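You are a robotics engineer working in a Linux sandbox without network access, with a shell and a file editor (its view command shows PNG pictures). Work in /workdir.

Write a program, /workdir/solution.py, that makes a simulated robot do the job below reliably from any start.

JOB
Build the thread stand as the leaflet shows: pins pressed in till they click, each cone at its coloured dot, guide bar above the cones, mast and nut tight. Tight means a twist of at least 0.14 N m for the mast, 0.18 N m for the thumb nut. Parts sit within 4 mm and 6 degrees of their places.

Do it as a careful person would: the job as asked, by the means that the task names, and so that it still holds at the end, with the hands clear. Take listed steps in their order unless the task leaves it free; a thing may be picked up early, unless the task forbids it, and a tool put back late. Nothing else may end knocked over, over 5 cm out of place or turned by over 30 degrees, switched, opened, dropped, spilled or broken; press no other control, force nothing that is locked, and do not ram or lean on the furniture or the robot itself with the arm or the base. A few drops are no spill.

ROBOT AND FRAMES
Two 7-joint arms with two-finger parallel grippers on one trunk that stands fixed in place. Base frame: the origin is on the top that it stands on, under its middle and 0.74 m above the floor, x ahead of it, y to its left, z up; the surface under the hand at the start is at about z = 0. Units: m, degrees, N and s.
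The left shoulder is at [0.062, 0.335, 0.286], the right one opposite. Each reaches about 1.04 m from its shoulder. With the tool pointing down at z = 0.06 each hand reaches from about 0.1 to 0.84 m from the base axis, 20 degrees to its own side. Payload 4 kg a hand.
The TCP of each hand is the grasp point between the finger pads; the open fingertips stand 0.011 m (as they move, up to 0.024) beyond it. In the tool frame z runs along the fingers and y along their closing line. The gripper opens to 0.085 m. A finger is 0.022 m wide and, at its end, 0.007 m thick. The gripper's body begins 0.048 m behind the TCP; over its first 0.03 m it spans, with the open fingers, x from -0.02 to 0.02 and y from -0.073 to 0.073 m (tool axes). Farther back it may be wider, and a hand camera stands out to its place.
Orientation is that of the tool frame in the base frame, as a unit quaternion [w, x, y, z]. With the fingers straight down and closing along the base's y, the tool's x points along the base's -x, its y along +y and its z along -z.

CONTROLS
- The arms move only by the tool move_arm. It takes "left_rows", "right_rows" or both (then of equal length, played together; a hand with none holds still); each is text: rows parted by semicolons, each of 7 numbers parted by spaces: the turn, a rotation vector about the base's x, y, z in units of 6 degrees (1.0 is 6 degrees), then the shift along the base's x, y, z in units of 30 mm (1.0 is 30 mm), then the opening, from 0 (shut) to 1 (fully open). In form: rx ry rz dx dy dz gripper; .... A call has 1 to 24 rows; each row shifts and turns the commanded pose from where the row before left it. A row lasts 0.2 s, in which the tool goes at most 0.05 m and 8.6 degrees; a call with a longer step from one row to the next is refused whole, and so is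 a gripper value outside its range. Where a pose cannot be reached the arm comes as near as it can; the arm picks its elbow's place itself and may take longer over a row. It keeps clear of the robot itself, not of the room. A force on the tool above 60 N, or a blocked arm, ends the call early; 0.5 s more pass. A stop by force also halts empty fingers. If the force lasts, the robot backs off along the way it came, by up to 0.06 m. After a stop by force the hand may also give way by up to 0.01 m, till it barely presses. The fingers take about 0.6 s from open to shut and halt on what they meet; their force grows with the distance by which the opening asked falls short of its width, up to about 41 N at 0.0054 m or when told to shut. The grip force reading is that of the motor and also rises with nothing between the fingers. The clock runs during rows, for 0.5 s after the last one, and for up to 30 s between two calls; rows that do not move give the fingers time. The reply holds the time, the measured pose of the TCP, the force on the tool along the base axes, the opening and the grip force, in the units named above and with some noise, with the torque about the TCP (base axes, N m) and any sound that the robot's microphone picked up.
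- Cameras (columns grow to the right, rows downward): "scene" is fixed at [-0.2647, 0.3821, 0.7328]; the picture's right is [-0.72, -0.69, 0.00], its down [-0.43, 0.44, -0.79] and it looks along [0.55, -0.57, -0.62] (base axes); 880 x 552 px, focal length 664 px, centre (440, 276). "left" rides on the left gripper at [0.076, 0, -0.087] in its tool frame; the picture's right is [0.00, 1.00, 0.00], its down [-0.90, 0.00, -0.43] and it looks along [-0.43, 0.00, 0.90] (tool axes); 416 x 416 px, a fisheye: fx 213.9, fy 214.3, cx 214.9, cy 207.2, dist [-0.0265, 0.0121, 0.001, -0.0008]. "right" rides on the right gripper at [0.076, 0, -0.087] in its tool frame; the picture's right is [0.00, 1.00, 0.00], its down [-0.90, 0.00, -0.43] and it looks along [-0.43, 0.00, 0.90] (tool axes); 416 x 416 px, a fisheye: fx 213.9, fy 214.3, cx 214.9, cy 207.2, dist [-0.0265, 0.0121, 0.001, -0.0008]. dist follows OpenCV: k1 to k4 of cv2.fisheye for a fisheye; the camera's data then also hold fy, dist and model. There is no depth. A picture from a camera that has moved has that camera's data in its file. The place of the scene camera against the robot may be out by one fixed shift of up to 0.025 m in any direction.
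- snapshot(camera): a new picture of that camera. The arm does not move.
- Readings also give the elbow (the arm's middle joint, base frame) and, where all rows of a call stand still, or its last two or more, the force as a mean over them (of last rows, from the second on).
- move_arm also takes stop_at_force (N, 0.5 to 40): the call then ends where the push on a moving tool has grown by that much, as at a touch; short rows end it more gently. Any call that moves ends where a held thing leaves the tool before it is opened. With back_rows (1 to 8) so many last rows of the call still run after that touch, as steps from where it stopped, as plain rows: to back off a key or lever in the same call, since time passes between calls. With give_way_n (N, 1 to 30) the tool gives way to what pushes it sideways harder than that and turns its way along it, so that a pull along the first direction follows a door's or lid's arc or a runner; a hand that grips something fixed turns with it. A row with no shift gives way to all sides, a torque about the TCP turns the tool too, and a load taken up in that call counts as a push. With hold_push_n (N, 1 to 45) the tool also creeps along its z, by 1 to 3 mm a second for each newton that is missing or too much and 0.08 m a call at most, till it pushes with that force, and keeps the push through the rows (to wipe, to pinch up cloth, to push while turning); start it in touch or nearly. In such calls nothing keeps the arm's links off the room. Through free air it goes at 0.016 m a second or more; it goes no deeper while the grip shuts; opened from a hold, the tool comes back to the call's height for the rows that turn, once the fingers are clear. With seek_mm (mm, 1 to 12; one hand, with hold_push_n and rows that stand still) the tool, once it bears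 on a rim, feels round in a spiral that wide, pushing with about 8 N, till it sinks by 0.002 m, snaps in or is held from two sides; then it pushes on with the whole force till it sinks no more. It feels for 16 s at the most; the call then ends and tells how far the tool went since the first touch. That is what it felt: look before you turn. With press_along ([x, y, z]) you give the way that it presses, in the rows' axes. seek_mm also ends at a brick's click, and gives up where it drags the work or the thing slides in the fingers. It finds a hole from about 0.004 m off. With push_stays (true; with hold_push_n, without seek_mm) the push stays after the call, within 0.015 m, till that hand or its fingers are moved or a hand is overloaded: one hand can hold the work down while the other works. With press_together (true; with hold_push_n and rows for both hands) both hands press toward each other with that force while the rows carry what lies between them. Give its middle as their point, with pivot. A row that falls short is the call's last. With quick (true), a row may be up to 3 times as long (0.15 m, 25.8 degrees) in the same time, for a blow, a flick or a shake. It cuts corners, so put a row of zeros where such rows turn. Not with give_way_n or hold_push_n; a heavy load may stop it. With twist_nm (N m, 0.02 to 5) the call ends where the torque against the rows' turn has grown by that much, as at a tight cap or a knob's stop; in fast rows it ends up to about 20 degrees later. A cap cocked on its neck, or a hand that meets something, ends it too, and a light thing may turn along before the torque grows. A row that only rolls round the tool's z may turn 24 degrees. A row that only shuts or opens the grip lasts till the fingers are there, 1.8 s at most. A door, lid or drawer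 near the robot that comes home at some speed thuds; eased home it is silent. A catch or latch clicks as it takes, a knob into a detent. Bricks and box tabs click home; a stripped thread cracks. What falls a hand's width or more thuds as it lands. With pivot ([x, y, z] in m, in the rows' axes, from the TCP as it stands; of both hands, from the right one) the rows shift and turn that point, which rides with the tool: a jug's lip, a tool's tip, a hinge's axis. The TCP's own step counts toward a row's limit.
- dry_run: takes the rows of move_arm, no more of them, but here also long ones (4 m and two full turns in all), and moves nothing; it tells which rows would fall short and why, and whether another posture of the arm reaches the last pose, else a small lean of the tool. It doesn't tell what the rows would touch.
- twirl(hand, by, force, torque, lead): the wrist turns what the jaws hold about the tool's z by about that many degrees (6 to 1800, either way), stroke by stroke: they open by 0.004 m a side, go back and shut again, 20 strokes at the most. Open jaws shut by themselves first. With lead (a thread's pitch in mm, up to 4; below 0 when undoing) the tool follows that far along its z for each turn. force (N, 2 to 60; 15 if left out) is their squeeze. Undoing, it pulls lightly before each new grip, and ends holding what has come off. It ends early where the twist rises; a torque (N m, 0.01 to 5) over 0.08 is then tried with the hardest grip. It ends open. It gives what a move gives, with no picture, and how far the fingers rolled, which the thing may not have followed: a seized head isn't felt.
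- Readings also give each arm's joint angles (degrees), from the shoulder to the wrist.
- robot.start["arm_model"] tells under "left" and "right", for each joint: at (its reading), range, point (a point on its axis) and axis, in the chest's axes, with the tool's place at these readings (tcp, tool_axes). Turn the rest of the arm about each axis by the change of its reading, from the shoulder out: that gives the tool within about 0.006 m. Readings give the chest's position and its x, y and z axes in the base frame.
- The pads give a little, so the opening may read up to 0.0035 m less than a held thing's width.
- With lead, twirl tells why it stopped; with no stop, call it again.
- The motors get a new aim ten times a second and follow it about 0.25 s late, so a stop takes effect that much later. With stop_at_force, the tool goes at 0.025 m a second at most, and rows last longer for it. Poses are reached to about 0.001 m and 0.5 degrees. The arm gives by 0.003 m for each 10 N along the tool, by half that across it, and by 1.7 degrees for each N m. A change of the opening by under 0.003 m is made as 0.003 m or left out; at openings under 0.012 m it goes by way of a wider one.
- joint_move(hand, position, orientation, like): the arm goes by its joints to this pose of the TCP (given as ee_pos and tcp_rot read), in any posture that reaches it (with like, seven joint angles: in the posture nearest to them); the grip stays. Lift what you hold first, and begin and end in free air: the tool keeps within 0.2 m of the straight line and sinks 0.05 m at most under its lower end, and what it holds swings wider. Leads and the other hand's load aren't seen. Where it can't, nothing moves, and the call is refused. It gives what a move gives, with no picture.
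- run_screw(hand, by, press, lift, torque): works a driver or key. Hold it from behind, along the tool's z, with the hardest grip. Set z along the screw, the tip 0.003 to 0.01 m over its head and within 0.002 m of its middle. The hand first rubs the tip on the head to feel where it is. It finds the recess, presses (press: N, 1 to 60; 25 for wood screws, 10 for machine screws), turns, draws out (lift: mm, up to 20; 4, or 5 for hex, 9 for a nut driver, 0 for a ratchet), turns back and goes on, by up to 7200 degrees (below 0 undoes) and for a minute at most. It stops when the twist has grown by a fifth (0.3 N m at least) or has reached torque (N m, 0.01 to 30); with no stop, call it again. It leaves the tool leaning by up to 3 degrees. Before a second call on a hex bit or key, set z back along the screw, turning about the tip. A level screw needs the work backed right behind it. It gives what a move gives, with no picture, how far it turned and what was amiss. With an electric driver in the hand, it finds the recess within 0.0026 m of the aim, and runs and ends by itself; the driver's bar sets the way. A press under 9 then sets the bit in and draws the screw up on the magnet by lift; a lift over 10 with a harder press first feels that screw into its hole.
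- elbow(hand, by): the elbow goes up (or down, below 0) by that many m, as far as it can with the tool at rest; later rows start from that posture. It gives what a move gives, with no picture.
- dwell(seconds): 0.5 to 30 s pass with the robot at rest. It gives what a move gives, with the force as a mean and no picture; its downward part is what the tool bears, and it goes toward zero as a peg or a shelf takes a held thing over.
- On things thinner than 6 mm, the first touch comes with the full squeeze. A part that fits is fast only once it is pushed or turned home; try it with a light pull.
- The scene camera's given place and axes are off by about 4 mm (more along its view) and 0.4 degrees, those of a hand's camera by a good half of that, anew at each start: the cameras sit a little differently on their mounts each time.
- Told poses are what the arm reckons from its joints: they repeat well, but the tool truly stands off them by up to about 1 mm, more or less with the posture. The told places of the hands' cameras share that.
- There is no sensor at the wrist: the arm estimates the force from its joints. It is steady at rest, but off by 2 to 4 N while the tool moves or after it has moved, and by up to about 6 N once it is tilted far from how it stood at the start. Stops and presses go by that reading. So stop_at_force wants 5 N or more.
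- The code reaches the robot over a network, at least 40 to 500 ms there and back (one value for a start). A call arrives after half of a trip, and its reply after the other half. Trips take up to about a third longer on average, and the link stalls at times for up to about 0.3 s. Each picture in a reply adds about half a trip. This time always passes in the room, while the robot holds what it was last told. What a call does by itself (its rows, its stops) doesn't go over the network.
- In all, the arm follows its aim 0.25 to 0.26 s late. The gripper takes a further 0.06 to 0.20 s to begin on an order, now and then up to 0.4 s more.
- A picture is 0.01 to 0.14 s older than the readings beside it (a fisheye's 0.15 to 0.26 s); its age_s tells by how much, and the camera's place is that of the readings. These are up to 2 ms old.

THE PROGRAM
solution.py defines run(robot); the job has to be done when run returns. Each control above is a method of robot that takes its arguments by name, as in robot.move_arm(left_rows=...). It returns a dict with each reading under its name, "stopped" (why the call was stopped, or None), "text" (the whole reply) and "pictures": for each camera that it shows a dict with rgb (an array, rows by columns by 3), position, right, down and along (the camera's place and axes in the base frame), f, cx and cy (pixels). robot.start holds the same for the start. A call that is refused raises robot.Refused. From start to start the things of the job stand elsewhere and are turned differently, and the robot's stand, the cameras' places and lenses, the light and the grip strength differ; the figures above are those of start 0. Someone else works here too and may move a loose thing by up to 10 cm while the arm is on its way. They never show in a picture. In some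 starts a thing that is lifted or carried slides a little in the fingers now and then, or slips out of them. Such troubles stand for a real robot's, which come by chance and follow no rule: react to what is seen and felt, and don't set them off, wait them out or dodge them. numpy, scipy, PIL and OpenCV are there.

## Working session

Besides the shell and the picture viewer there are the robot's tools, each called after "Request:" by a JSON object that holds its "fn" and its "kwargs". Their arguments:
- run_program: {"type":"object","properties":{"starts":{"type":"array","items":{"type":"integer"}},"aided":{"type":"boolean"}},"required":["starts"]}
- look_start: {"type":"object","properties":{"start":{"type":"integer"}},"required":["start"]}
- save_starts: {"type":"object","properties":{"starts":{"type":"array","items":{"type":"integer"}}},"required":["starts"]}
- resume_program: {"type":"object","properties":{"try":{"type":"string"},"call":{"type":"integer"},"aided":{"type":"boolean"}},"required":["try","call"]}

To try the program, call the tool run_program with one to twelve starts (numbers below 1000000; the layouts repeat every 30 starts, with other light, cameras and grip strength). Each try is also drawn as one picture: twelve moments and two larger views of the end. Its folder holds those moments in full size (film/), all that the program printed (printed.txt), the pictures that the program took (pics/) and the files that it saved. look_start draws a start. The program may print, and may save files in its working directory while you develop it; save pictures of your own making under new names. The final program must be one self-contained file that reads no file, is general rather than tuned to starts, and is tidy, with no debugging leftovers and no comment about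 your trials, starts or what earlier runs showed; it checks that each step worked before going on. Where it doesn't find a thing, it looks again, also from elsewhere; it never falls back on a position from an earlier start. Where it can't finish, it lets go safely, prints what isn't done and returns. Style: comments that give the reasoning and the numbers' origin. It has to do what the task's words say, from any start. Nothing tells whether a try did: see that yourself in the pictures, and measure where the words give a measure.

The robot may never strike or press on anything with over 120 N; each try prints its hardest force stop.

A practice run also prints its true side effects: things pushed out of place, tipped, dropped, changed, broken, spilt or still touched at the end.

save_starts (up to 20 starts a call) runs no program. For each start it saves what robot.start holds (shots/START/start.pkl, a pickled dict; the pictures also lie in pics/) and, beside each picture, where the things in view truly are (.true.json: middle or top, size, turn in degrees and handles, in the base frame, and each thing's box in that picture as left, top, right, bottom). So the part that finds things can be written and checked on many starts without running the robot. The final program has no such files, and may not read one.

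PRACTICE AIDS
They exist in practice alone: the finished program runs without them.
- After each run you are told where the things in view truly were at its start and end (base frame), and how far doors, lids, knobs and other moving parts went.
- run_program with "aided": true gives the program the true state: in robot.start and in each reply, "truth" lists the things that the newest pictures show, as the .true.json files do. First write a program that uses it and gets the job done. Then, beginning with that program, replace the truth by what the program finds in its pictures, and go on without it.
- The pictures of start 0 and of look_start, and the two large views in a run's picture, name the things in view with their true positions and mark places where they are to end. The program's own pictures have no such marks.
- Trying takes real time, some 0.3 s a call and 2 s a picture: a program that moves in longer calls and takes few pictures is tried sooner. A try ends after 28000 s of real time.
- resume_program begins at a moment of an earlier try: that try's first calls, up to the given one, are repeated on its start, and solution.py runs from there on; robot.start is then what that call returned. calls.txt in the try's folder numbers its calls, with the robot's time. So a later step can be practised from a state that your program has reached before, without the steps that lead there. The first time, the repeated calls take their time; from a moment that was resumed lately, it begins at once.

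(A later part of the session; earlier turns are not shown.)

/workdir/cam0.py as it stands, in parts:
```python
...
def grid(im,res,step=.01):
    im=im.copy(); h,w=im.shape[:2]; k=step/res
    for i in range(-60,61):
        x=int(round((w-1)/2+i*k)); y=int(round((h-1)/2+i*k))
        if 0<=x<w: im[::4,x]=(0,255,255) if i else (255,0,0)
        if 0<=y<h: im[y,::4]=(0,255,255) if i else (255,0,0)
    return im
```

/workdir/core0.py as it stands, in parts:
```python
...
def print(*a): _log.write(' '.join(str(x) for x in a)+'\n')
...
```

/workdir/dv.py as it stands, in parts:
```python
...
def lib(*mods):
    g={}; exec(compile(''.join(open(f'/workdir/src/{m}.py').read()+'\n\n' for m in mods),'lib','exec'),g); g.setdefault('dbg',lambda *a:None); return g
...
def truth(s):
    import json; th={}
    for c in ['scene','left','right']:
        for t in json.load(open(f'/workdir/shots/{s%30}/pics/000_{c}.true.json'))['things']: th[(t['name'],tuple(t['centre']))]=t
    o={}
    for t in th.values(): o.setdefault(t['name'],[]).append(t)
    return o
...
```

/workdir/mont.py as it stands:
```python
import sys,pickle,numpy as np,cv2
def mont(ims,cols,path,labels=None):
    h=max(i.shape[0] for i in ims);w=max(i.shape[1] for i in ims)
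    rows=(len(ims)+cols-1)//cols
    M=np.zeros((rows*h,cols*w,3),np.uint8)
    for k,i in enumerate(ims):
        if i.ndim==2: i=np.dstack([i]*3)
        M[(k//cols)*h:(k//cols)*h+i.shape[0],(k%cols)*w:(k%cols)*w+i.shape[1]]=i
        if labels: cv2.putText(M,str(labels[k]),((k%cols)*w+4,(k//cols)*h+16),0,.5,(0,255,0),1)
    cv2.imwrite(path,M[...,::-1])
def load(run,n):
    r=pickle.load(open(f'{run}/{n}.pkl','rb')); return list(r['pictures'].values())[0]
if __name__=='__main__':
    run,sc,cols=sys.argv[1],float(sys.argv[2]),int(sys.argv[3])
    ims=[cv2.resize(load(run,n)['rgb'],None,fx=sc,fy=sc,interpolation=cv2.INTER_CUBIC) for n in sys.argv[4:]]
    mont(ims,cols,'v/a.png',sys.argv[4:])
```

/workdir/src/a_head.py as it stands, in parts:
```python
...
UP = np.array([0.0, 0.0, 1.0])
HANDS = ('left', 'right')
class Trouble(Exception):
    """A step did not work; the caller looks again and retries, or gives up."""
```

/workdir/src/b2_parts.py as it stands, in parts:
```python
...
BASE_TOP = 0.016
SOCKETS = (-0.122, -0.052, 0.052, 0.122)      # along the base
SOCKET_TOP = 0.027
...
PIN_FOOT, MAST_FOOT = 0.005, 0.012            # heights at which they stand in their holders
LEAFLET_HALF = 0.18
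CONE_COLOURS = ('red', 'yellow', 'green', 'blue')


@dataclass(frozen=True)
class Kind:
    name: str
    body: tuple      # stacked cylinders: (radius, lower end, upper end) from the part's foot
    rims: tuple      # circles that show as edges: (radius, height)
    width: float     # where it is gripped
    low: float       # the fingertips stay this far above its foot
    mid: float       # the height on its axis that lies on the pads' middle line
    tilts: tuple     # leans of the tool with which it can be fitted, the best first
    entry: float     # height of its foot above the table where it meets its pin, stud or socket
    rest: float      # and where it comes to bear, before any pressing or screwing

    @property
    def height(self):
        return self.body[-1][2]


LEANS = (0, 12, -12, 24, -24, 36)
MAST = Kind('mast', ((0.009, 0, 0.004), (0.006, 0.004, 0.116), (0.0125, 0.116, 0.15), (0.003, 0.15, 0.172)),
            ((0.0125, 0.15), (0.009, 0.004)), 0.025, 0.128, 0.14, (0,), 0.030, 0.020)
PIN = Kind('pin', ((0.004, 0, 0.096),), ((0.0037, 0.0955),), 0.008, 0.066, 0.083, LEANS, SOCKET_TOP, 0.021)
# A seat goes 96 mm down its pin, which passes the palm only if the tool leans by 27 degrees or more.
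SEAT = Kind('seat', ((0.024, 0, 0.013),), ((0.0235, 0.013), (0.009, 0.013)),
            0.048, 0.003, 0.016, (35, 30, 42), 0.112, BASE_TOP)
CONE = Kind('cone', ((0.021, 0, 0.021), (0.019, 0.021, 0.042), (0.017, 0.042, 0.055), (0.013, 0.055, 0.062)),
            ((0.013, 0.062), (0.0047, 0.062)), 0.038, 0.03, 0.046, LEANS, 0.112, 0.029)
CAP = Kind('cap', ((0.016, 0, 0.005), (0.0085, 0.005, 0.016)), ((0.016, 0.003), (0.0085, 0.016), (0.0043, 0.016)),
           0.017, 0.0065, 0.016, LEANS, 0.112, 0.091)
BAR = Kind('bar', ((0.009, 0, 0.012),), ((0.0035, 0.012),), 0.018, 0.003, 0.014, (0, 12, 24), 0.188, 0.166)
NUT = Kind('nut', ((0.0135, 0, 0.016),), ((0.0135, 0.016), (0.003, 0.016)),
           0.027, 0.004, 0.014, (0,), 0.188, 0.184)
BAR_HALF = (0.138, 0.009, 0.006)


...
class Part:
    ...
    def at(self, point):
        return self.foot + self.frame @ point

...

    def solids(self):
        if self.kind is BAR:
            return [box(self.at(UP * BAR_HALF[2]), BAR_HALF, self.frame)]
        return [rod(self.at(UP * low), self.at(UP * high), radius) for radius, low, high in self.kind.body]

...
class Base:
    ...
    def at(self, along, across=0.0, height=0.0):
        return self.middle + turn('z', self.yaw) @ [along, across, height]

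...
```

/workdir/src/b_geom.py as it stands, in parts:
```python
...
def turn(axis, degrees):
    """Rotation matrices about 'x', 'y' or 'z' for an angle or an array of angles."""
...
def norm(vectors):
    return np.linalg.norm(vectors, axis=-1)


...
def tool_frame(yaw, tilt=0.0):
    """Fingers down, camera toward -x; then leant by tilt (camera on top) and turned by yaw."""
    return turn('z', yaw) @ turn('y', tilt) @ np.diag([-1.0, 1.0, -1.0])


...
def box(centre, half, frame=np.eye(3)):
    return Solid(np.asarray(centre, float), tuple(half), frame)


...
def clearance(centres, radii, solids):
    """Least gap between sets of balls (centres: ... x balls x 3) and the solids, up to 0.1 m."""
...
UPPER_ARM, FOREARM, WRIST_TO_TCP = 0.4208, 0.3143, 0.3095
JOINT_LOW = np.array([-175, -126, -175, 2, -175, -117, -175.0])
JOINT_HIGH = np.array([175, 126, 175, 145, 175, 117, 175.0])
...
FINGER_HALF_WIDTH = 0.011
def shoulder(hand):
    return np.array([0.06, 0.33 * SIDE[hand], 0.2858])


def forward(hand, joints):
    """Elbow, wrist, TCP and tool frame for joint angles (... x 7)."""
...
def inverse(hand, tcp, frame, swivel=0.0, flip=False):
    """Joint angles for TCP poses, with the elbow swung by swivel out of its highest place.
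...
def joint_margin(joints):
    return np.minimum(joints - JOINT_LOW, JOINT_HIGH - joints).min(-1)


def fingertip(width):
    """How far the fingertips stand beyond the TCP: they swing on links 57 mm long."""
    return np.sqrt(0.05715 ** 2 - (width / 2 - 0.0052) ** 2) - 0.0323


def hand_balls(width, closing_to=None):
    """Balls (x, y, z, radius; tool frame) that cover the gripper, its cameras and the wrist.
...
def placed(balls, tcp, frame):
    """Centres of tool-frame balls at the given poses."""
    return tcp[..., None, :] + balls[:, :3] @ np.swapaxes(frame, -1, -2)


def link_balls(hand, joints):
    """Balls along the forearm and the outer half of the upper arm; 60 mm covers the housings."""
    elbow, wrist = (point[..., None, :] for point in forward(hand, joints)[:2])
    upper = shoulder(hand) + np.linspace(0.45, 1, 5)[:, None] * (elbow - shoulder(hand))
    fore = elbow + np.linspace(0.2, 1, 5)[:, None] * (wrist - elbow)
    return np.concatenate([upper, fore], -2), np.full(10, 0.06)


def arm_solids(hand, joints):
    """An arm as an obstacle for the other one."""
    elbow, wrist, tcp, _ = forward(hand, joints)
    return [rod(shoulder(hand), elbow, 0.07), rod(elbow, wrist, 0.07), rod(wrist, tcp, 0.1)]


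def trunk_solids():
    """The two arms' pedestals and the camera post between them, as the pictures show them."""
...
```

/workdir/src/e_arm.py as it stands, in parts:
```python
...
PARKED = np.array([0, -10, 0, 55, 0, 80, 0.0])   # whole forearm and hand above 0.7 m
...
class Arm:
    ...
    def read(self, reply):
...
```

View /workdir/v/a.png

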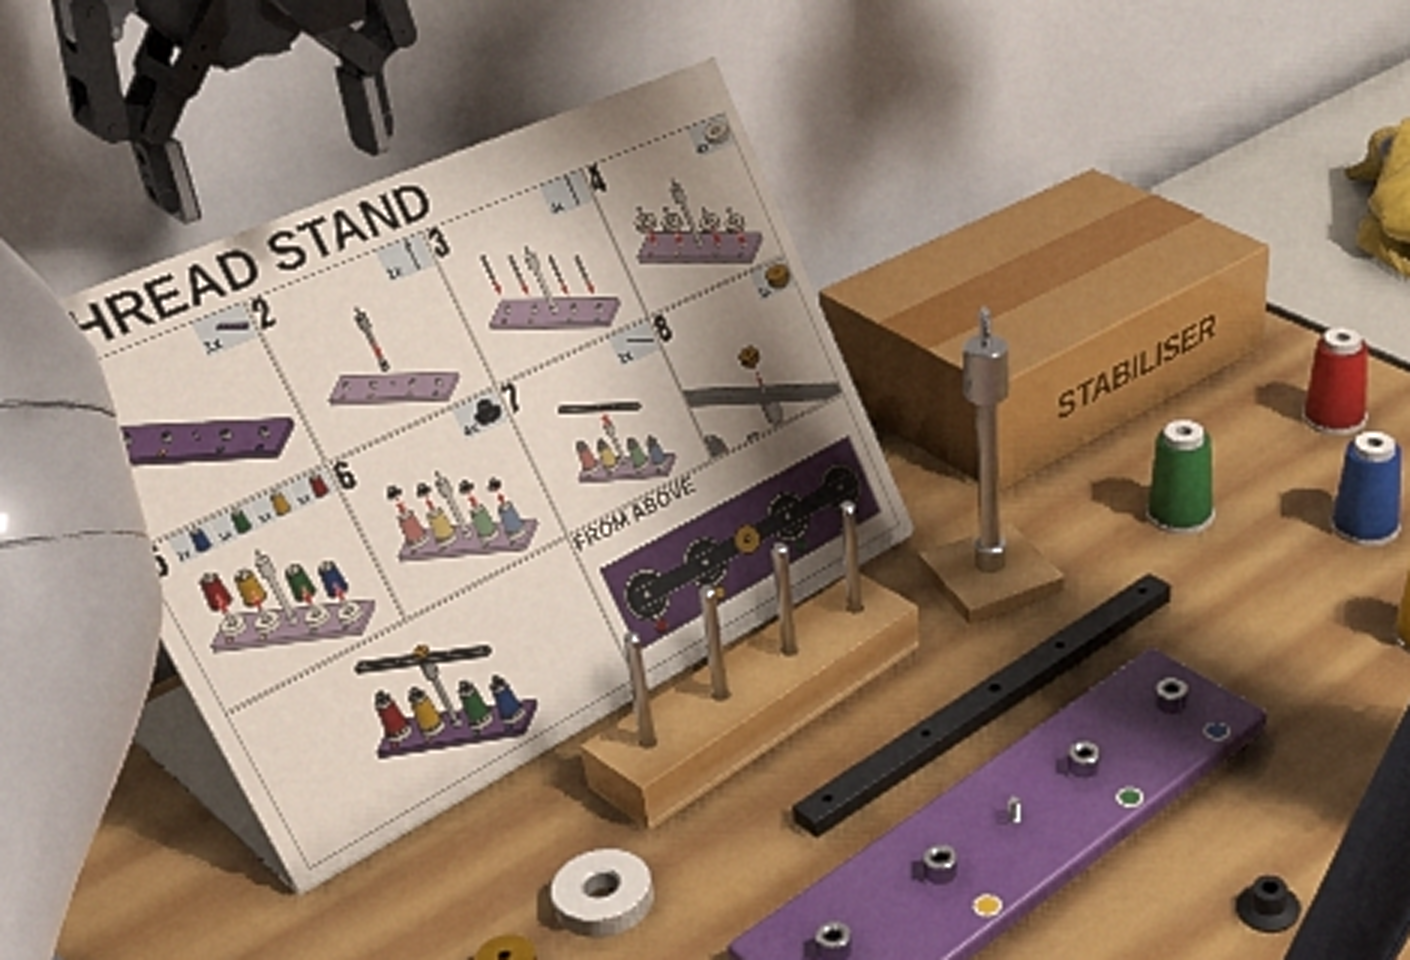

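```bash
cd /workdir; python3 - <<'E'
import re
p='src/b2_parts.py'; s=open(p).read()
s=s.replace("LEAFLET_HALF = 0.18\n","LEAFLET_HALF = 0.215\n")
s=s.replace("""    rest: float      # and where it comes to bear, before any pressing or screwing
""","""    rest: float      # where it comes to bear, before any pressing or screwing
    home: float      # and where it ends
""")
a=s.index("LEANS = "); b=s.index("BAR_HALF = ")
s=s[:a]+'''LEANS = (0, 12, -12, 24, -24, 36)
MAST = Kind('mast', ((0.009, 0, 0.012), (0.006, 0.012, 0.124), (0.0125, 0.124, 0.15), (0.003, 0.15, 0.172)),
            ((0.0125, 0.15),), 0.025, 0.128, 0.14, (0,), 0.030, 0.020, BASE_TOP)
PIN = Kind('pin', ((0.004, 0, 0.096),), ((0.0037, 0.0955),),
           0.008, 0.066, 0.083, LEANS, SOCKET_TOP, 0.021, BASE_TOP)
# A seat goes 96 mm down its pin, which passes the palm only if the tool leans by 27 degrees or more.
SEAT = Kind('seat', ((0.024, 0, 0.013),), ((0.0235, 0.013), (0.009, 0.013)),
            0.047, 0.003, 0.016, (35, 30, 42), 0.112, BASE_TOP, BASE_TOP)
CONE = Kind('cone', ((0.021, 0, 0.021), (0.019, 0.021, 0.042), (0.017, 0.042, 0.055), (0.013, 0.055, 0.062)),
            ((0.013, 0.062), (0.0047, 0.062)), 0.038, 0.03, 0.046, LEANS, 0.112, 0.029, 0.029)
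CAP = Kind('cap', ((0.016, 0, 0.005), (0.0085, 0.005, 0.016)), ((0.016, 0.003), (0.0085, 0.016), (0.0043, 0.016)),
           0.017, 0.0065, 0.016, LEANS, 0.112, 0.091, 0.091)
BAR = Kind('bar', ((0.009, 0, 0.012),), ((0.0035, 0.012),), 0.018, 0.003, 0.014, (0, 12, 24), 0.188, 0.166, 0.166)
NUT = Kind('nut', ((0.0135, 0, 0.016),), ((0.0135, 0.016), (0.003, 0.016)),
           0.027, 0.004, 0.014, (0,), 0.188, 0.184, 0.178)
'''+s[b:]
s=s.replace('''    def solids(self):
        if self.kind is BAR:''','''    def carried(self, origin, frame):
        """The same part in the frame that this origin and frame are given in."""
        return Part(self.kind, origin + frame @ self.foot, frame @ self.frame, self.colour)

    def solids(self):
        if self.kind is BAR:''')
s+='''

@dataclass(frozen=True)
class Step:
    """A part and its place along the base."""
    kind: Kind
    along: float = 0.0
    colour: str = ''

    def __str__(self):
        where = f' at socket {SOCKETS.index(self.along) + 1}' if self.along else ''
        return f'{self.colour} {self.kind.name}{where}'.strip()

    def part(self, base):
        return Part(self.kind, base.at(self.along, 0, self.kind.home), turn('z', base.yaw), self.colour)


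def furniture(leaflet):
    """The leaflet, which leans back by 31 degrees; and, less sure, the carton beside it and the walls."""
    edge, frame = leaflet[0], turn('z', leaflet[1])
    sheet = box(edge + frame @ [0.08, 0, 0.133], (0.004, LEAFLET_HALF + 0.01, 0.157), frame @ turn('y', 31))
    carton = box(edge + frame @ [0.09, -LEAFLET_HALF - 0.2, 0.045], (0.09, 0.17, 0.045), frame)
    return sheet, [carton, box([edge[0] + 0.29, 0, 1], (0.1, 2, 1)), box([0, 0.62, 1], (2, 0.1, 1))]
'''
open(p,'w').write(s)
E
cat > src/f_plan.py <<'E'
# ---------------------------------------------------------------- planning

YAWS = np.arange(0, 360, 7.5)
SWIVELS = np.array([0, -15, 15, -30, 30, -50, 50.0])
TRAVEL_HEIGHT = 0.22      # fingertips and loads travel above the finished stand's 0.194 m
FINGER_ROOM = 0.008       # between each open finger and its part; more would meet the next pin
TABLE = box([0.3, 0, -0.5], (2, 2, 0.5))


@dataclass
class Room:
    """Obstacles: those whose place is known, and those that are placed on the safe side."""
    firm: list
    vague: list


def nominal_grasp(kind, tilt):
    """The part in the tool's frame, held so that the fingertips' lower corners are at kind.low."""
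    lean = np.radians(tilt)
    to_tips = (kind.mid - kind.low - FINGER_HALF_WIDTH * abs(np.sin(lean))) / np.cos(lean)
    frame = tool_frame(0, tilt).T
    return Part(kind, (fingertip(kind.width) - to_tips) * UP - kind.mid * frame[:, 2], frame)


def crowding(gap, least, enough):
    """A cost that is 0 for a gap that is enough, 100 for the least one, and infinite below that."""
    return np.where(gap < least, np.inf, 100 * np.clip((enough - gap) / (enough - least), 0, 1) ** 2)


def hand_cost(balls, tcps, tools, room):
    centres = placed(balls, tcps, tools)
    return (crowding(clearance(centres, balls[:, 3], room.firm), 0.002, 0.022)
            + crowding(clearance(centres, balls[:, 3], room.vague), -0.01, 0.02))


def link_gap(hand, joints, balls, room):
    """How far the links stay from the room, and the hand from its own upper arm."""
    elbow, _, tcp, tool = forward(hand, joints)
    upper = (elbow - shoulder(hand))[..., None, :]
    balls = balls[balls[:, 3] > 0.015]
    offsets = placed(balls, tcp, tool) - shoulder(hand)
    along = np.clip((offsets * upper).sum(-1, keepdims=True) / UPPER_ARM ** 2, 0.2, 1)
    own = (norm(offsets - along * upper) - balls[:, 3] - 0.045).min(-1)
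    return np.minimum(own, clearance(*link_balls(hand, joints), [TABLE, *room.firm, *room.vague]))


@dataclass
class Column:
    """A posture in which an arm goes straight down from the top to its work, and up again."""
    hand: str
    top: np.ndarray
    tool: np.ndarray
    joints: np.ndarray
    cost: float


def columns(hand, tcps, tools, rise, balls, room, extra_cost=0.0):
    """All workable columns over these poses of the TCP."""
    path = tcps[:, None] + np.linspace(0, rise, 2 + int(rise / 0.035))[:, None] * UP
    cost = hand_cost(balls, path, tools[:, None], room).max(1) + extra_cost
    pose, swivel, flip = (grid.ravel() for grid in np.meshgrid(np.flatnonzero(cost < np.inf), SWIVELS, [0, 1]))
    joints = inverse(hand, path[pose], tools[pose, None], swivel[:, None], flip[:, None])
    # A jump between neighbouring heights is a joint that would have to pass its end or a singularity.
    smooth = np.abs(np.diff(joints, axis=1)).max((1, 2)) < 25
    cost = (cost[pose] + crowding(joint_margin(joints).min(1), 3, 20) + 0.8 * abs(swivel) + 15 * flip
            + crowding(np.abs(joints[..., 5]).min(1), 8, 25) + np.where(smooth, 0, np.inf))
    kept = np.flatnonzero(cost < np.inf)
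    if len(kept):
        cost[kept] += crowding(link_gap(hand, joints[kept], balls, room).min(1), 0.0, 0.05)
    return [Column(hand, path[pose[i], -1], tools[pose[i]], joints[i, -1], cost[i])
            for i in kept if cost[i] < np.inf]


def swing_cost(start, end):
    """The joints move together at about 20 degrees a second: 2 for each second."""
    return 0.1 * np.abs(start - end).max(-1)


def route(hand, start, goal, balls, room):
    """Postures by which the arm swings to the goal with these balls, the hand and its load, kept clear."""
    solids = [TABLE, *room.firm, *room.vague]

    def gaps(joints):
        hand_gap = clearance(placed(balls, *forward(hand, joints)[2:]), balls[:, 3], solids)
        return np.minimum(hand_gap, link_gap(hand, joints, balls, room))

    def clear(first, last):
        return gaps(np.linspace(first, last, 3 + int(np.abs(first - last).max() / 4))).min() > needed

    # 25 mm covers the error of the arm's model; an end that is tighter than that has to be accepted.
    needed = min(0.025, gaps(np.array([start, goal])).min() - 0.004)
    if clear(start, goal):
        return [goal]
    random = np.random.default_rng(0)
    for shares in ((0.5,), (0.15, 0.85)):
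        for spread in (8, 15, 30):
            for _ in range(40):
                vias = [np.clip(start + share * (goal - start) + random.normal(0, spread, 7),
                                JOINT_LOW + 8, JOINT_HIGH - 8) for share in shares]
                stops = [start, *vias, goal]
                if gaps(np.array(vias)).min() > needed and all(map(clear, stops, stops[1:])):
                    return stops[1:]
    raise Trouble(f'the {hand} arm finds no clear way')
E
cat > /tmp/plan_test.py <<'E'
import sys,time; sys.path.insert(0,'/workdir')
from dv import *
g=lib('a_head','b_geom','b2_parts','e_arm','f_plan'); globals().update({k:v for k,v in g.items() if k not in('__builtins__','view')})
names={'cone seat':SEAT,'thread cone':CONE,'spool cap':CAP}
for s in map(int,sys.argv[1:]):
    T=truth(s); b=T['thread stand base'][0]; base=Base(np.array([*b['centre'][:2],0]),b['yaw'])
    loose=[Part(k,np.array([*t['centre'][:2],0])) for n,k in names.items() for t in T[n]]
    pin=np.array(T['spool pin'][0]['centre']); m=T['mast'][0]['centre']; br=T['guide bar'][0]
    loose+=[Part(PIN,np.array([pin[0],pin[1]-.05*i,.005])) for i in range(4)]+[Part(MAST,np.array([*m[:2],.012])),Part(BAR,np.array([*br['centre'][:2],0]),turn('z',br['yaw'])),Part(NUT,np.array([pin[0]+.01,pin[1]+.09,0]))]
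    sheet,vague=furniture((np.array([max(pin[0],m[0])+.06,pin[1]-.045,0]),0))
    hold=[box([pin[0],pin[1]-.075,.0125],(.022,.1,.0125)),box([*m[:2],.006],(.03,.03,.006))]
    steps=[Step(MAST)]+[Step(k,a) for k in(PIN,SEAT,CONE,CAP) for a in SOCKETS]+[Step(BAR),Step(NUT)]
    done=[]; out=[]; t0=time.time(); rng=np.random.default_rng(s); cur={h:PARKED for h in HANDS}
    for st in steps:
        k=st.kind; c=[p for p in loose if p.kind is k]; part=c[rng.integers(len(c))]
        best=(np.inf,); mins=[np.inf,np.inf]
        for h in HANDS:
            o=[x for x in HANDS if x!=h][0]
            common=trunk_solids()+arm_solids(o,PARKED)+hold+[sheet]+[x for p in loose if p is not part for x in p.solids()]
            R1=Room(common+base.solids()+[x for d in done for x in d.part(base).solids()],vague)
            R2=Room(common+[x for d in done if d.along!=st.along for x in d.part(base).solids()],vague)
            balls=hand_balls(k.width+2*FINGER_ROOM,k.width)
            for i,tilt in enumerate(k.tilts):
                gr=nominal_grasp(k,tilt)
                def cols(foot,yaws,room):
                    tools=tool_frame(yaws,tilt); return columns(h,foot-tools@gr.foot,tools,TRAVEL_HEIGHT-foot[2],balls,room)
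                A=cols(part.foot,part.yaw+np.array([0,180]) if k is BAR else YAWS,R1); B=cols(st.part(base).foot,base.yaw+np.array([0,180]) if k is BAR else YAWS,R2)
                mins=[min([m]+[x.cost for x in X]) for m,X in zip(mins,(A,B))]
                if not A or not B: continue
                a=min(A,key=lambda x:x.cost+swing_cost(x.joints,cur[h])); b_=min(B,key=lambda x:x.cost+swing_cost(x.joints,a.joints))
                cost=a.cost+b_.cost+8*i
                if cost<best[0]: best=(cost,h,tilt,a,b_,R1,gr,balls)
        if best[0]<np.inf:
            cost,h,tilt,a,b_,R1,gr,balls=best
            try: n=(len(route(h,cur[h],a.joints,balls,R1)),len(route(h,a.joints,b_.joints,np.concatenate([balls,gr.balls()]),R1)))
            except Trouble: n='NOROUTE'
            cur={x:PARKED for x in HANDS}; cur[h]=b_.joints
            if cost>60 or n!=(1,1): out.append(f"{k.name}{h[0]}{tilt}:{a.cost:.0f}+{b_.cost:.0f}{'' if n==(1,1) else n}")
        else: out.append(f'**{st} FAIL {np.round(mins)} {part.foot[:2]}')
        loose.remove(part); done.append(st)
    print(s,f'{time.time()-t0:.0f}s',' '.join(out),flush=True)
E
(python3 /tmp/plan_test.py $(seq 0 14) > /tmp/p1.txt 2>&1 & python3 /tmp/plan_test.py $(seq 15 29) > /tmp/p2.txt 2>&1; wait); cat /tmp/p1.txt /tmp/p2.txt
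```

```text
0 18s **seat at socket 2 FAIL [ 8. inf] [0.364 0.034] **seat at socket 3 FAIL [ 7. inf] [0.253 0.136] seatr35:8+39(1, 2) coner24:2+73 barl0:63+1
1 18s seatl30:8+102 **seat at socket 3 FAIL [ 6. inf] [0.17  0.088] barr12:66+0
2 17s **seat at socket 2 FAIL [ 6. inf] [0.328 0.315] **seat at socket 3 FAIL [22. inf] [0.09  0.234]
3 18s seatr30:25+101 seatr30:20+140 seatr35:8+19(2, 2) **cone at socket 2 FAIL [inf  1.] [ 0.146 -0.319] barr24:21+0(1, 2)
4 17s seatr30:18+102 **seat at socket 3 FAIL [ 3. inf] [0.232 0.408] seatr35:8+86 capl36:159+0(2, 1)
5 18s **seat at socket 2 FAIL [ 6. inf] [0.267 0.08 ] **seat at socket 3 FAIL [ 6. inf] [0.148 0.109] seatr35:7+24(1, 2) coner24:2+47 conel-24:65+20
6 18s seatr30:8+103 seatr30:8+127 seatr35:8+19(2, 1)
7 19s **seat at socket 2 FAIL [ 5. inf] [0.443 0.286] **seat at socket 3 FAIL [ 8. inf] [0.318 0.142] seatr35:13+80(1, 2) capl0:99+1
8 17s seatl35:8+6(2, 1) seatr30:12+111 seatr30:8+176 seatr35:9+25(2, 1) coner-24:61+1(1, 2) coner-24:8+61 capr24:11+16(1, 2) capl0:7+8(1, 2) barl0:93+3
9 17s seatr30:21+107 seatr30:24+128 seatr35:8+27(2, 2) coner0:2+0(2, 1) coner-24:3+1(1, 2) capr-24:12+0(1, 2)
10 17s **seat at socket 2 FAIL [ 8. inf] [0.24  0.181] **seat at socket 3 FAIL [ 8. inf] [0.062 0.129] seatr42:14+25(1, 2) coner36:59+115 **cone at socket 4 FAIL [inf  8.] [ 0.144 -0.297] capl0:5+8(1, 2)
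11 18s **seat at socket 2 FAIL [77. inf] [0.016 0.227] **seat at socket 3 FAIL [ 8. inf] [0.329 0.225] seatr35:87+36
12 18s seatr30:15+120 seatr30:6+154(1, 2) coner36:70+46 coner24:2+44(2, 1) capl0:7+13(2, 2) barl0:61+4
13 16s **seat at socket 2 FAIL [ 8. inf] [0.094 0.111] **seat at socket 3 FAIL [ 6. inf] [ 0.29  -0.004] conel-24:7+21 coner36:7+144 coner36:78+68 conel12:8+3(2, 1)
14 17s **seat at socket 2 FAIL [ 7. inf] [ 0.152 -0.09 ] **seat at socket 3 FAIL [ 7. inf] [0.226 0.019] seatr42:77+23 conel-24:32+1
15 17s **seat at socket 2 FAIL [10. inf] [ 0.129 -0.237] **seat at socket 3 FAIL [ 7. inf] [ 0.071 -0.153] coner36:82+31 coner24:2+70 capl0:7+8(1, 2) **bar FAIL [inf  0.] [ 0.315 -0.261]
16 18s seatl30:41+101 **seat at socket 3 FAIL [ 8. inf] [0.425 0.116] seatr35:7+62(1, 2) coner24:2+61 capl36:69+6 barl0:85+1
17 18s **seat at socket 2 FAIL [ 7. inf] [ 0.096 -0.136] **seat at socket 3 FAIL [ 7. inf] [0.081 0.135] seatr35:8+19(1, 2) coner-12:11+9(1, 2) coner24:8+29 barr24:98+0(1, 2)
18 17s seatl30:6+102 **seat at socket 3 FAIL [ 8. inf] [ 0.104 -0.219] coner24:2+103 coner36:6+22 capr-24:31+0
19 18s **seat at socket 2 FAIL [ 7. inf] [0.148 0.156] **seat at socket 3 FAIL [25. inf] [0.218 0.137] coner12:1+64 capr-24:41+0
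20 19s seatr30:6+105 seatr30:81+130(1, 2) seatr35:9+22(2, 2) coner0:4+0(2, 1) capr12:6+13(1, 2)
21 18s **seat at socket 2 FAIL [11. inf] [0.106 0.04 ] **seat at socket 3 FAIL [ 7. inf] [0.462 0.048] coner-12:1+9(1, 2) coner36:121+16 barr12:70+0
22 18s **mast FAIL [ 0. inf] [ 0.445 -0.238] pinr36:2+22 seatr30:13+198(1, 2) seatl30:19+126 coner24:2+109 capl24:5+8(1, 2)
23 17s **seat at socket 2 FAIL [ 6. inf] [0.213 0.014] **seat at socket 3 FAIL [ 7. inf] [0.133 0.146] seatr35:7+19(1, 2) coner-24:29+11 capl0:6+8(1, 2) **bar FAIL [inf  0.] [ 0.382 -0.27 ]
24 16s seatr30:6+118 **seat at socket 3 FAIL [ 7. inf] [0.294 0.108] seatr35:31+22(1, 2) coner36:26+51
25 16s **seat at socket 2 FAIL [ 6. inf] [0.325 0.014] **seat at socket 3 FAIL [ 6. inf] [ 0.128 -0.138] coner36:32+46(1, 2) coner24:2+23(2, 1) conel-24:92+16
26 18s **seat at socket 2 FAIL [ 7. inf] [0.281 0.107] **seat at socket 3 FAIL [ 8. inf] [0.166 0.213] seatr35:8+23(1, 2) barr12:58+1
27 18s seatl42:108+22(1, 2) seatl30:21+122(1, 2) seatl30:7+116(1, 2) seatr42:22+32
28 18s seatr30:31+107 seatl30:42+160 seatr35:17+53
29 17s seatl30:7+102 **seat at socket 3 FAIL [ 7. inf] [ 0.154 -0.174] coner24:6+40 capr24:5+10(1, 2)
```

```bash
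cd /workdir; python3 - <<'E'
p='src/f_plan.py'; s=open(p).read()
a=s.index("def columns("); b=s.index("def swing_cost")
s=s[:a]+'''def columns(hand, tcps, tools, rises, balls, room, extra_cost=0.0):
    """All workable columns over these poses of the TCP; rises are the least and the wanted height."""
    least, wanted = rises[0], max(rises)
    heights = np.union1d(np.linspace(0, least, 2 + int(least / 0.025)),
                         np.linspace(least, wanted, 2 + int((wanted - least) / 0.04)))
    path = tcps[:, None] + heights[:, None] * UP
    cost = hand_cost(balls, path, tools[:, None], room)
    extra_cost = np.broadcast_to(extra_cost, len(tcps))
    workable = np.flatnonzero(cost[:, heights <= least].max(1) + extra_cost < np.inf)
    pose, swivel, flip = (grid.ravel() for grid in np.meshgrid(workable, SWIVELS, [0, 1]))
    joints = inverse(hand, path[pose], tools[pose, None], swivel[:, None], flip[:, None])
    # A jump between neighbouring heights is a joint that would have to pass its end or a singularity.
    jump = np.abs(np.diff(joints, axis=1, prepend=joints[:, :1])).max(-1) > 25
    cost = (cost[pose] + crowding(joint_margin(joints), 3, 20) + crowding(np.abs(joints[..., 5]), 8, 25)
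            + np.where(jump, np.inf, 0))
    kept = np.flatnonzero(cost[:, heights <= least].max(1) < np.inf)
    if len(kept):
        cost[kept] += crowding(link_gap(hand, joints[kept], balls, room), 0.0, 0.05)
    # A column costs as much as its worst height, and more the lower it ends.
    cost = np.maximum.accumulate(cost, 1) + np.where(heights < least, np.inf, 500 * (wanted - heights))
    top = cost.argmin(1)
    cost = cost.min(1) + extra_cost[pose] + 0.8 * abs(swivel) + 15 * flip
    return [Column(hand, path[pose[i], top[i]], tools[pose[i]], joints[i, top[i]], cost[i])
            for i in np.flatnonzero(cost < np.inf)]


'''+s[b:]
s=s.replace("FINGER_ROOM = 0.008       # between each open finger and its part; more would meet the next pin","FINGER_ROOM = 0.005       # between each open finger and its part; more would meet the mast")
open(p,'w').write(s)
p='src/b2_parts.py'; s=open(p).read()
s=s.replace("(35, 30, 42)","(36, 43, 30, 50)").replace("LEANS = (0, 12, -12, 24, -24, 36)","LEANS = (0, 12, -12, 24, -24, 36, -36)")
open(p,'w').write(s)
p='/tmp/plan_test.py'; s=open(p).read()
s=s.replace("def cols(foot,yaws,room):","def cols(foot,yaws,room,least):").replace("TRAVEL_HEIGHT-foot[2],balls","(least,TRAVEL_HEIGHT-foot[2]),balls").replace("YAWS,R1)","YAWS,R1,.09)").replace("YAWS,R2)","YAWS,R2,k.entry+.06-k.home)")
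open(p,'w').write(s)
E
(python3 /tmp/plan_test.py $(seq 0 14) > /tmp/p1.txt 2>&1 & python3 /tmp/plan_test.py $(seq 15 29) > /tmp/p2.txt 2>&1; wait); cat /tmp/p1.txt /tmp/p2.txt
```

```text
0 27s seatl36:17+102 seatr36:8+109(1, 2) seatr43:8+23(1, 2) coner24:2+54
1 29s seatl36:8+104 seatr43:8+112(1, 2) barr12:61+0
2 28s seatr43:6+111 seatr43:24+99
3 28s seatl36:20+96 seatr36:8+109(1, 2) seatr36:8+19(1, 2) conel-24:98+4
4 28s seatr36:12+103(1, 2) seatr36:6+100(1, 2) seatr36:4+63(2, 1) capr-36:65+0(2, 1)
5 29s seatr36:8+113 seatr36:8+109(1, 2) seatr36:8+22(1, 2) coner12:2+55 coner-36:55+3
6 29s seatl36:8+98 seatr36:8+110(1, 2) seatr36:8+19(1, 2)
7 28s seatr43:8+100 seatr43:8+101 seatr36:10+59(2, 2) **cap at socket 4 FAIL [inf  0.] [0.457 0.186]
8 28s seatl36:8+7(2, 1) seatl36:32+100 seatr36:8+110(1, 2) coner-36:9+23(1, 2) conel12:37+22(2, 1) capr24:9+6(1, 2) capl0:7+8(1, 2) barl0:84+3
9 29s seatr36:8+115 seatr36:23+110(1, 2) seatr36:8+29(2, 2) coner0:2+0(2, 1) coner-24:3+1(1, 2) capr-24:10+0(1, 2)
10 28s seatr36:8+112 seatr36:8+109(1, 2) seatr43:15+23(1, 2) coner-36:35+70 conel-24:87+21 capl0:5+8(1, 2)
11 29s seatr43:37+105(2, 2) seatl36:20+104(1, 2) seatr36:70+32
12 29s seatl36:16+105 seatr36:8+109(1, 2) coner-36:38+21 coner24:2+41 capl0:7+12(1, 2)
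13 27s seatl36:20+104(1, 2) seatl36:8+99 conel-24:7+21 coner-36:5+100 conel-24:78+6
14 27s seatl36:8+104 seatr36:8+110(1, 2) seatr36:52+19 conel-24:29+1
15 26s seatl36:8+104 seatr36:20+109(1, 2) coner-36:40+18 coner24:2+65 capl0:7+8(1, 2) **bar FAIL [inf  0.] [ 0.315 -0.261]
16 28s seatr36:28+112 seatr43:8+110 seatr36:8+49(1, 2) coner12:1+62 capl-24:46+8 barl0:71+1
17 29s seatl36:8+103 seatr36:8+116(1, 2) seatr36:8+19(1, 2) coner-12:11+9(1, 2) barr24:75+0
18 27s seatl36:8+103 seatr43:30+109(1, 2) coner24:2+77 coner36:6+20 capr-24:28+0
19 29s seatr43:8+108(1, 2) seatl43:28+101 capr-24:32+0
20 28s seatr36:8+115 seatr36:37+110 capr12:6+7(1, 2)
21 29s seatl43:20+102 seatr36:8+116(1, 2) coner-12:1+9(1, 2) conel-24:44+15
22 28s **mast FAIL [ 0. 48.] [ 0.445 -0.238] seatr36:20+113(1, 2) seatr36:8+114 coner-36:5+68
23 28s seatl36:10+104 seatr36:8+111(1, 2) conel12:15+31(2, 1) capl0:6+8(1, 2) barl0:78+6
24 27s seatl36:20+103 seatr43:8+117(1, 2) coner-36:11+38
25 27s seatl36:8+104 seatr36:20+116(1, 2) seatr36:8+19(2, 1) coner-36:19+24(1, 2) conel-24:53+15
26 29s seatl36:20+103 seatr36:8+110(1, 2)
27 29s seatr43:41+14 seatr36:6+103 seatr36:8+98(1, 2) seatr43:18+35
28 29s seatr36:19+103 seatr36:8+109
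29 28s seatl36:15+104 seatr43:25+110(1, 2) seatr36:8+19(2, 1) coner24:6+37 capr24:5+3(1, 2)
```

```bash
cd /workdir; cat > /tmp/gap.py <<'E'
import sys,time; sys.path.insert(0,'/workdir')
from dv import *
g=lib('a_head','b_geom','b2_parts','e_arm','f_plan'); globals().update({k:v for k,v in g.items() if k not in('__builtins__','view')})
np.set_printoptions(linewidth=200,precision=0,suppress=True)
base=Base(np.array([0,0,0.]),90)
Y=np.arange(-90,91,10.)
print('   ',Y)
for k,along,ks in((SEAT,.052,(PIN,)),(SEAT,.052,(PIN,SEAT)),(SEAT,.122,(PIN,SEAT)),(CONE,.052,(PIN,SEAT)),(CONE,.052,(PIN,SEAT,CONE)),(CAP,.052,(PIN,SEAT,CONE,CAP)),(PIN,.052,(PIN,))):
    S=Step(MAST).part(base).solids()+[x for kk in ks for a in SOCKETS if a!=along for x in Step(kk,a).part(base).solids()]
    print(k.name,along,[x.name for x in ks])
    for tilt in sorted(k.tilts):
        gr=nominal_grasp(k,tilt); tools=tool_frame(Y,tilt); tcp=Step(k,along).part(base).foot-tools@gr.foot
        b=hand_balls(k.width+.01,k.width)
        print('%3d'%tilt,1000*clearance(placed(b,tcp[:,None]+np.linspace(0,.2,30)[:,None]*UP,tools[:,None]),b[:,3],S).min(1))
E
python3 /tmp/gap.py
```

```text
    [-90. -80. -70. -60. -50. -40. -30. -20. -10.   0.  10.  20.  30.  40.  50.  60.  70.  80.  90.]
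seat 0.052 ['pin']
 30 [-40. -36. -28. -20. -17. -22. -23. -22. -13.  -6.   1.   1.  -8. -14. -12.   0.  -3.  -8.  -9.]
 36 [-29. -28. -29. -20. -16. -21. -24. -19. -10.  -3.   1.   1.  -2. -14. -12.  -2.  -8. -14. -16.]
 43 [-20. -27. -25. -16. -16. -19. -23. -15.  -8.  -1.   2.   2.  -3. -10. -17.  -7. -10. -17. -21.]
 50 [-35. -23. -18. -11. -12. -20. -19. -14.  -6.   0.   2.   3.  -4.  -7. -17.  -9. -14. -19. -15.]
seat 0.052 ['pin', 'seat']
 30 [-40. -36. -28. -20. -17. -22. -23. -22. -13.  -6.   1.   1.  -8. -14. -12.   0.  -3.  -8.  -9.]
 36 [-29. -28. -29. -20. -16. -21. -24. -19. -10.  -3.   1.   1.  -2. -14. -12.  -2.  -8. -14. -16.]
 43 [-20. -27. -25. -16. -16. -19. -23. -15.  -8.  -1.   2.   2.  -3. -10. -17.  -7. -10. -17. -21.]
 50 [-35. -23. -18. -11. -12. -20. -19. -14.  -6.   0.   2.   3.  -4.  -7. -17.  -9. -14. -19. -15.]
seat 0.122 ['pin', 'seat']
 30 [-18. -13.  -3.   0. -12. -14.  -8.   1.   6.   8.   9.   9.  11.  14.  19.  24.  30.  35.  41.]
 36 [-35. -27. -13.  -2. -12. -14.  -2.   1.   7.   8.  10.  10.  12.  15.  19.  25.  30.  36.  42.]
 43 [-45. -37. -15.  -7. -17. -10.  -3.   2.   6.   8.  10.  11.  12.  16.  20.  25.  31.  37.  42.]
 50 [-44. -30. -14.  -9. -17.  -7.  -4.   4.   6.   8.  10.  11.  13.  17.  21.  26.  32.  37.  43.]
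cone 0.052 ['pin', 'seat']
-36 [ 14.  12.  12.   6.   1.   2.   4.   6.   4.  -2. -10. -18. -22. -24. -18. -20. -28. -27. -26.]
-24 [ 29.  27.  23.  18.  14.  10.   7.   6.  -0.  -8. -15. -19. -23. -25. -16. -15. -23. -32. -39.]
-12 [ 17.  15.  15.  15.  14.  10.   7.  -0.  -7. -15. -19. -21. -21. -13.  -5.  -8. -11. -13. -14.]
  0 [ -6.  -9.  -6.   0.   6.   1.  -7. -16. -20. -20. -20. -16.  -7.   1.   8.  11.   4.  -3.  -5.]
 12 [-14. -13. -11.  -8.  -5. -13. -21. -21. -19. -15.  -7.  -0.   7.  10.  14.   7.  -1.  -8. -10.]
 24 [-39. -32. -23. -15. -16. -25. -23. -19. -15.  -8.  -0.   6.   7.  10.  14.  13.  10.   8.   8.]
 36 [-26. -27. -28. -20. -18. -24. -22. -18. -10.  -2.   4.   6.   4.   2.   1.   6.  12.  12.  14.]
cone 0.052 ['pin', 'seat', 'cone']
-36 [ 14.  12.  12.   6.   1.   2.   4.   5.   4.  -2. -10. -18. -22. -24. -18. -20. -28. -27. -26.]
-24 [ 29.  27.  23.  18.  14.  10.   7.   6.  -0.  -8. -15. -19. -23. -25. -16. -15. -23. -32. -39.]
-12 [ 17.  15.  15.  15.  14.  10.   7.  -0.  -7. -15. -19. -21. -21. -13.  -5.  -8. -11. -13. -14.]
  0 [ -6.  -9.  -6.   0.   6.   1.  -7. -16. -20. -20. -20. -16.  -7.   1.   8.  11.   4.  -3.  -5.]
 12 [-14. -13. -11.  -8.  -5. -13. -21. -21. -19. -15.  -7.  -0.   7.  10.  14.   7.  -1.  -8. -10.]
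 24 [-39. -32. -23. -15. -16. -25. -23. -19. -15.  -8.  -0.   6.   7.  10.  14.  13.  10.   8.   8.]
 36 [-26. -27. -28. -20. -18. -24. -22. -18. -10.  -2.   4.   5.   4.   2.   1.   6.  12.  12.  14.]
cap 0.052 ['pin', 'seat', 'cone', 'cap']
-36 [ 33.  29.  26.  24.  21.  19.  18.  18.  15.   8.   1.  -6. -13. -16. -14. -14. -18. -20. -11.]
-24 [ 31.  28.  25.  22.  20.  18.  17.  14.   7.   1.  -5.  -9. -11. -14. -13.  -8. -10.  -8.  -3.]
-12 [31. 27. 24. 22. 19. 17. 11.  5.  0. -4. -7. -7. -8. -5. -0.  4.  8. 10. 13.]
  0 [21. 20. 21. 17. 11.  6.  2. -2. -5. -6. -5. -2.  2.  6. 11. 17. 23. 24. 23.]
 12 [13. 10.  8.  4. -0. -5. -8. -7. -7. -4.  0.  5. 11. 17. 19. 22. 24. 27. 30.]
 24 [ -3.  -8. -10.  -8. -13. -14. -11.  -9.  -5.   1.   7.  14.  17.  18.  20.  22.  25.  28.  31.]
 36 [-11. -20. -18. -14. -14. -16. -13.  -6.   1.   8.  15.  18.  18.  19.  21.  24.  26.  29.  33.]
pin 0.052 ['pin']
-36 [ 26.  23.  21.  20.  19.  19.  19.  19.  13.   7.   1.  -4. -13. -21. -23. -20. -23. -23. -20.]
-24 [ 27.  24.  22.  20.  19.  19.  18.  13.   8.   2.  -6. -12. -17. -22. -20. -13. -14. -14. -15.]
-12 [ 27.  25.  23.  21.  20.  15.   9.   3.  -3.  -8. -12. -14. -16. -12.  -6.   0.   1.   1.   0.]
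  0 [  6.   5.   6.  10.   7.   1.  -4.  -8. -13. -12. -13.  -8.  -4.   1.   7.  13.  17.  14.  12.]
 12 [ -1.  -2.   1.   0.  -6. -12. -16. -14. -12.  -8.  -3.   3.   9.  15.  20.  21.  18.  15.  15.]
 24 [-15. -14. -14. -13. -20. -22. -17. -12.  -6.   2.   8.  13.  18.  19.  19.  20.  22.  24.  27.]
 36 [-20. -23. -23. -20. -23. -21. -13.  -4.   1.   7.  13.  19.  19.  19.  19.  20.  21.  23.  26.]
```

```bash
cd /workdir; cat > /tmp/gap2.py <<'E'
import sys,time; sys.path.insert(0,'/workdir')
from dv import *
g=lib('a_head','b_geom','b2_parts','e_arm','f_plan'); globals().update({k:v for k,v in g.items() if k not in('__builtins__','view')})
np.set_printoptions(linewidth=200,precision=0,suppress=True)
for s in range(30):
    T=truth(s); b=T['thread stand base'][0]; base=Base(np.array([*b['centre'][:2],0]),b['yaw']); br=T['guide bar'][0]
    bar=Part(BAR,np.array([*br['centre'][:2],0]),turn('z',br['yaw'])); pin=np.array(T['spool pin'][0]['centre']); m=T['mast'][0]['centre']
    G={'base':base.solids(),'mast':Step(MAST).part(base).solids(),'stack':[x for kk in (PIN,SEAT,CONE,CAP) for a in SOCKETS for x in Step(kk,a).part(base).solids()],'hold':[box([pin[0],pin[1]-.075,.0125],(.022,.1,.0125)),box([*m[:2],.006],(.03,.03,.006))]}
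    o=[]
    for tilt in (0,20,-20):
      for off in (0,.026,-.026):
        for y in (0,180):
            gr=nominal_grasp(BAR,tilt); tools=tool_frame(np.array([bar.yaw+y]),tilt); tcp=bar.at([off,0,0])-tools@gr.foot
            bb=hand_balls(BAR.width+.01,BAR.width); c=placed(bb,tcp[:,None]+np.linspace(0,.2,30)[:,None]*UP,tools[:,None])
            o.append(([int(1000*clearance(c,bb[:,3],S).min()) for S in G.values()],tilt,off))
    print(s,max([x for x in o if x[2]==0],key=lambda x:min(x[0])),max(o,key=lambda x:min(x[0])))
E
python3 /tmp/gap2.py
```

```text
0 ([15, 23, 8, 28], 0, 0) ([14, 34, 11, 31], 0, 0.026)
1 ([11, 46, 11, 18], 20, 0) ([11, 46, 11, 18], 20, 0)
2 ([100, 100, 100, 32], 0, 0) ([100, 100, 100, 32], 0, 0)
3 ([23, 58, 16, 17], 20, 0) ([23, 37, 19, 24], 0, 0.026)
4 ([51, 61, 51, 36], 20, 0) ([55, 60, 63, 37], 20, -0.026)
5 ([32, 68, 28, 11], 20, 0) ([34, 81, 30, 18], 20, 0.026)
6 ([14, 31, 12, 20], 0, 0) ([14, 31, 12, 20], 0, 0)
7 ([100, 100, 100, 16], 20, 0) ([100, 100, 100, 20], 20, -0.026)
8 ([8, 21, 4, 31], 0, 0) ([10, 42, 6, 31], 20, -0.026)
9 ([15, 28, 14, 18], 0, 0) ([15, 28, 14, 18], 0, 0)
10 ([20, 43, 13, 19], 0, 0) ([21, 95, 24, 19], 20, 0.026)
11 ([28, 56, 24, 18], 20, 0) ([28, 45, 27, 28], 0, -0.026)
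12 ([11, 24, 8, 60], 0, 0) ([13, 46, 11, 68], 20, -0.026)
13 ([100, 100, 100, 18], 0, 0) ([100, 100, 100, 21], 20, 0.026)
14 ([18, 31, 17, 29], 0, 0) ([18, 31, 17, 29], 0, 0)
15 ([2, 1, 2, 52], 0, 0) ([2, 38, 6, 52], 20, 0.026)
16 ([7, 21, 10, 6], 0, 0) ([7, 21, 10, 6], 0, 0)
17 ([25, 89, 17, 5], 20, 0) ([23, 70, 16, 14], 0, 0.026)
18 ([23, 59, 17, 31], 20, 0) ([22, 37, 21, 31], 0, 0.026)
19 ([54, 88, 52, 33], 0, 0) ([50, 96, 46, 34], 0, 0.026)
20 ([14, 43, 12, 40], 20, 0) ([14, 100, 26, 27], 20, 0.026)
21 ([8, 33, 3, 23], 0, 0) ([7, 85, 12, 27], 20, 0.026)
22 ([63, 100, 63, 25], 20, 0) ([63, 100, 63, 25], 20, 0)
23 ([4, 18, 6, 9], 0, 0) ([4, 18, 6, 9], 0, 0)
24 ([22, 52, 16, 15], 20, 0) ([22, 52, 16, 15], 20, 0)
25 ([21, 55, 18, 39], 20, 0) ([21, 55, 18, 39], 20, 0)
26 ([12, 17, 6, 17], 0, 0) ([11, 42, 10, 18], 20, -0.026)
27 ([16, 29, 16, 37], 0, 0) ([16, 29, 16, 37], 0, 0)
28 ([37, 68, 37, 39], 20, 0) ([37, 68, 37, 39], 20, 0)
29 ([28, 37, 24, 49], 0, 0) ([28, 57, 27, 41], 20, -0.026)
```

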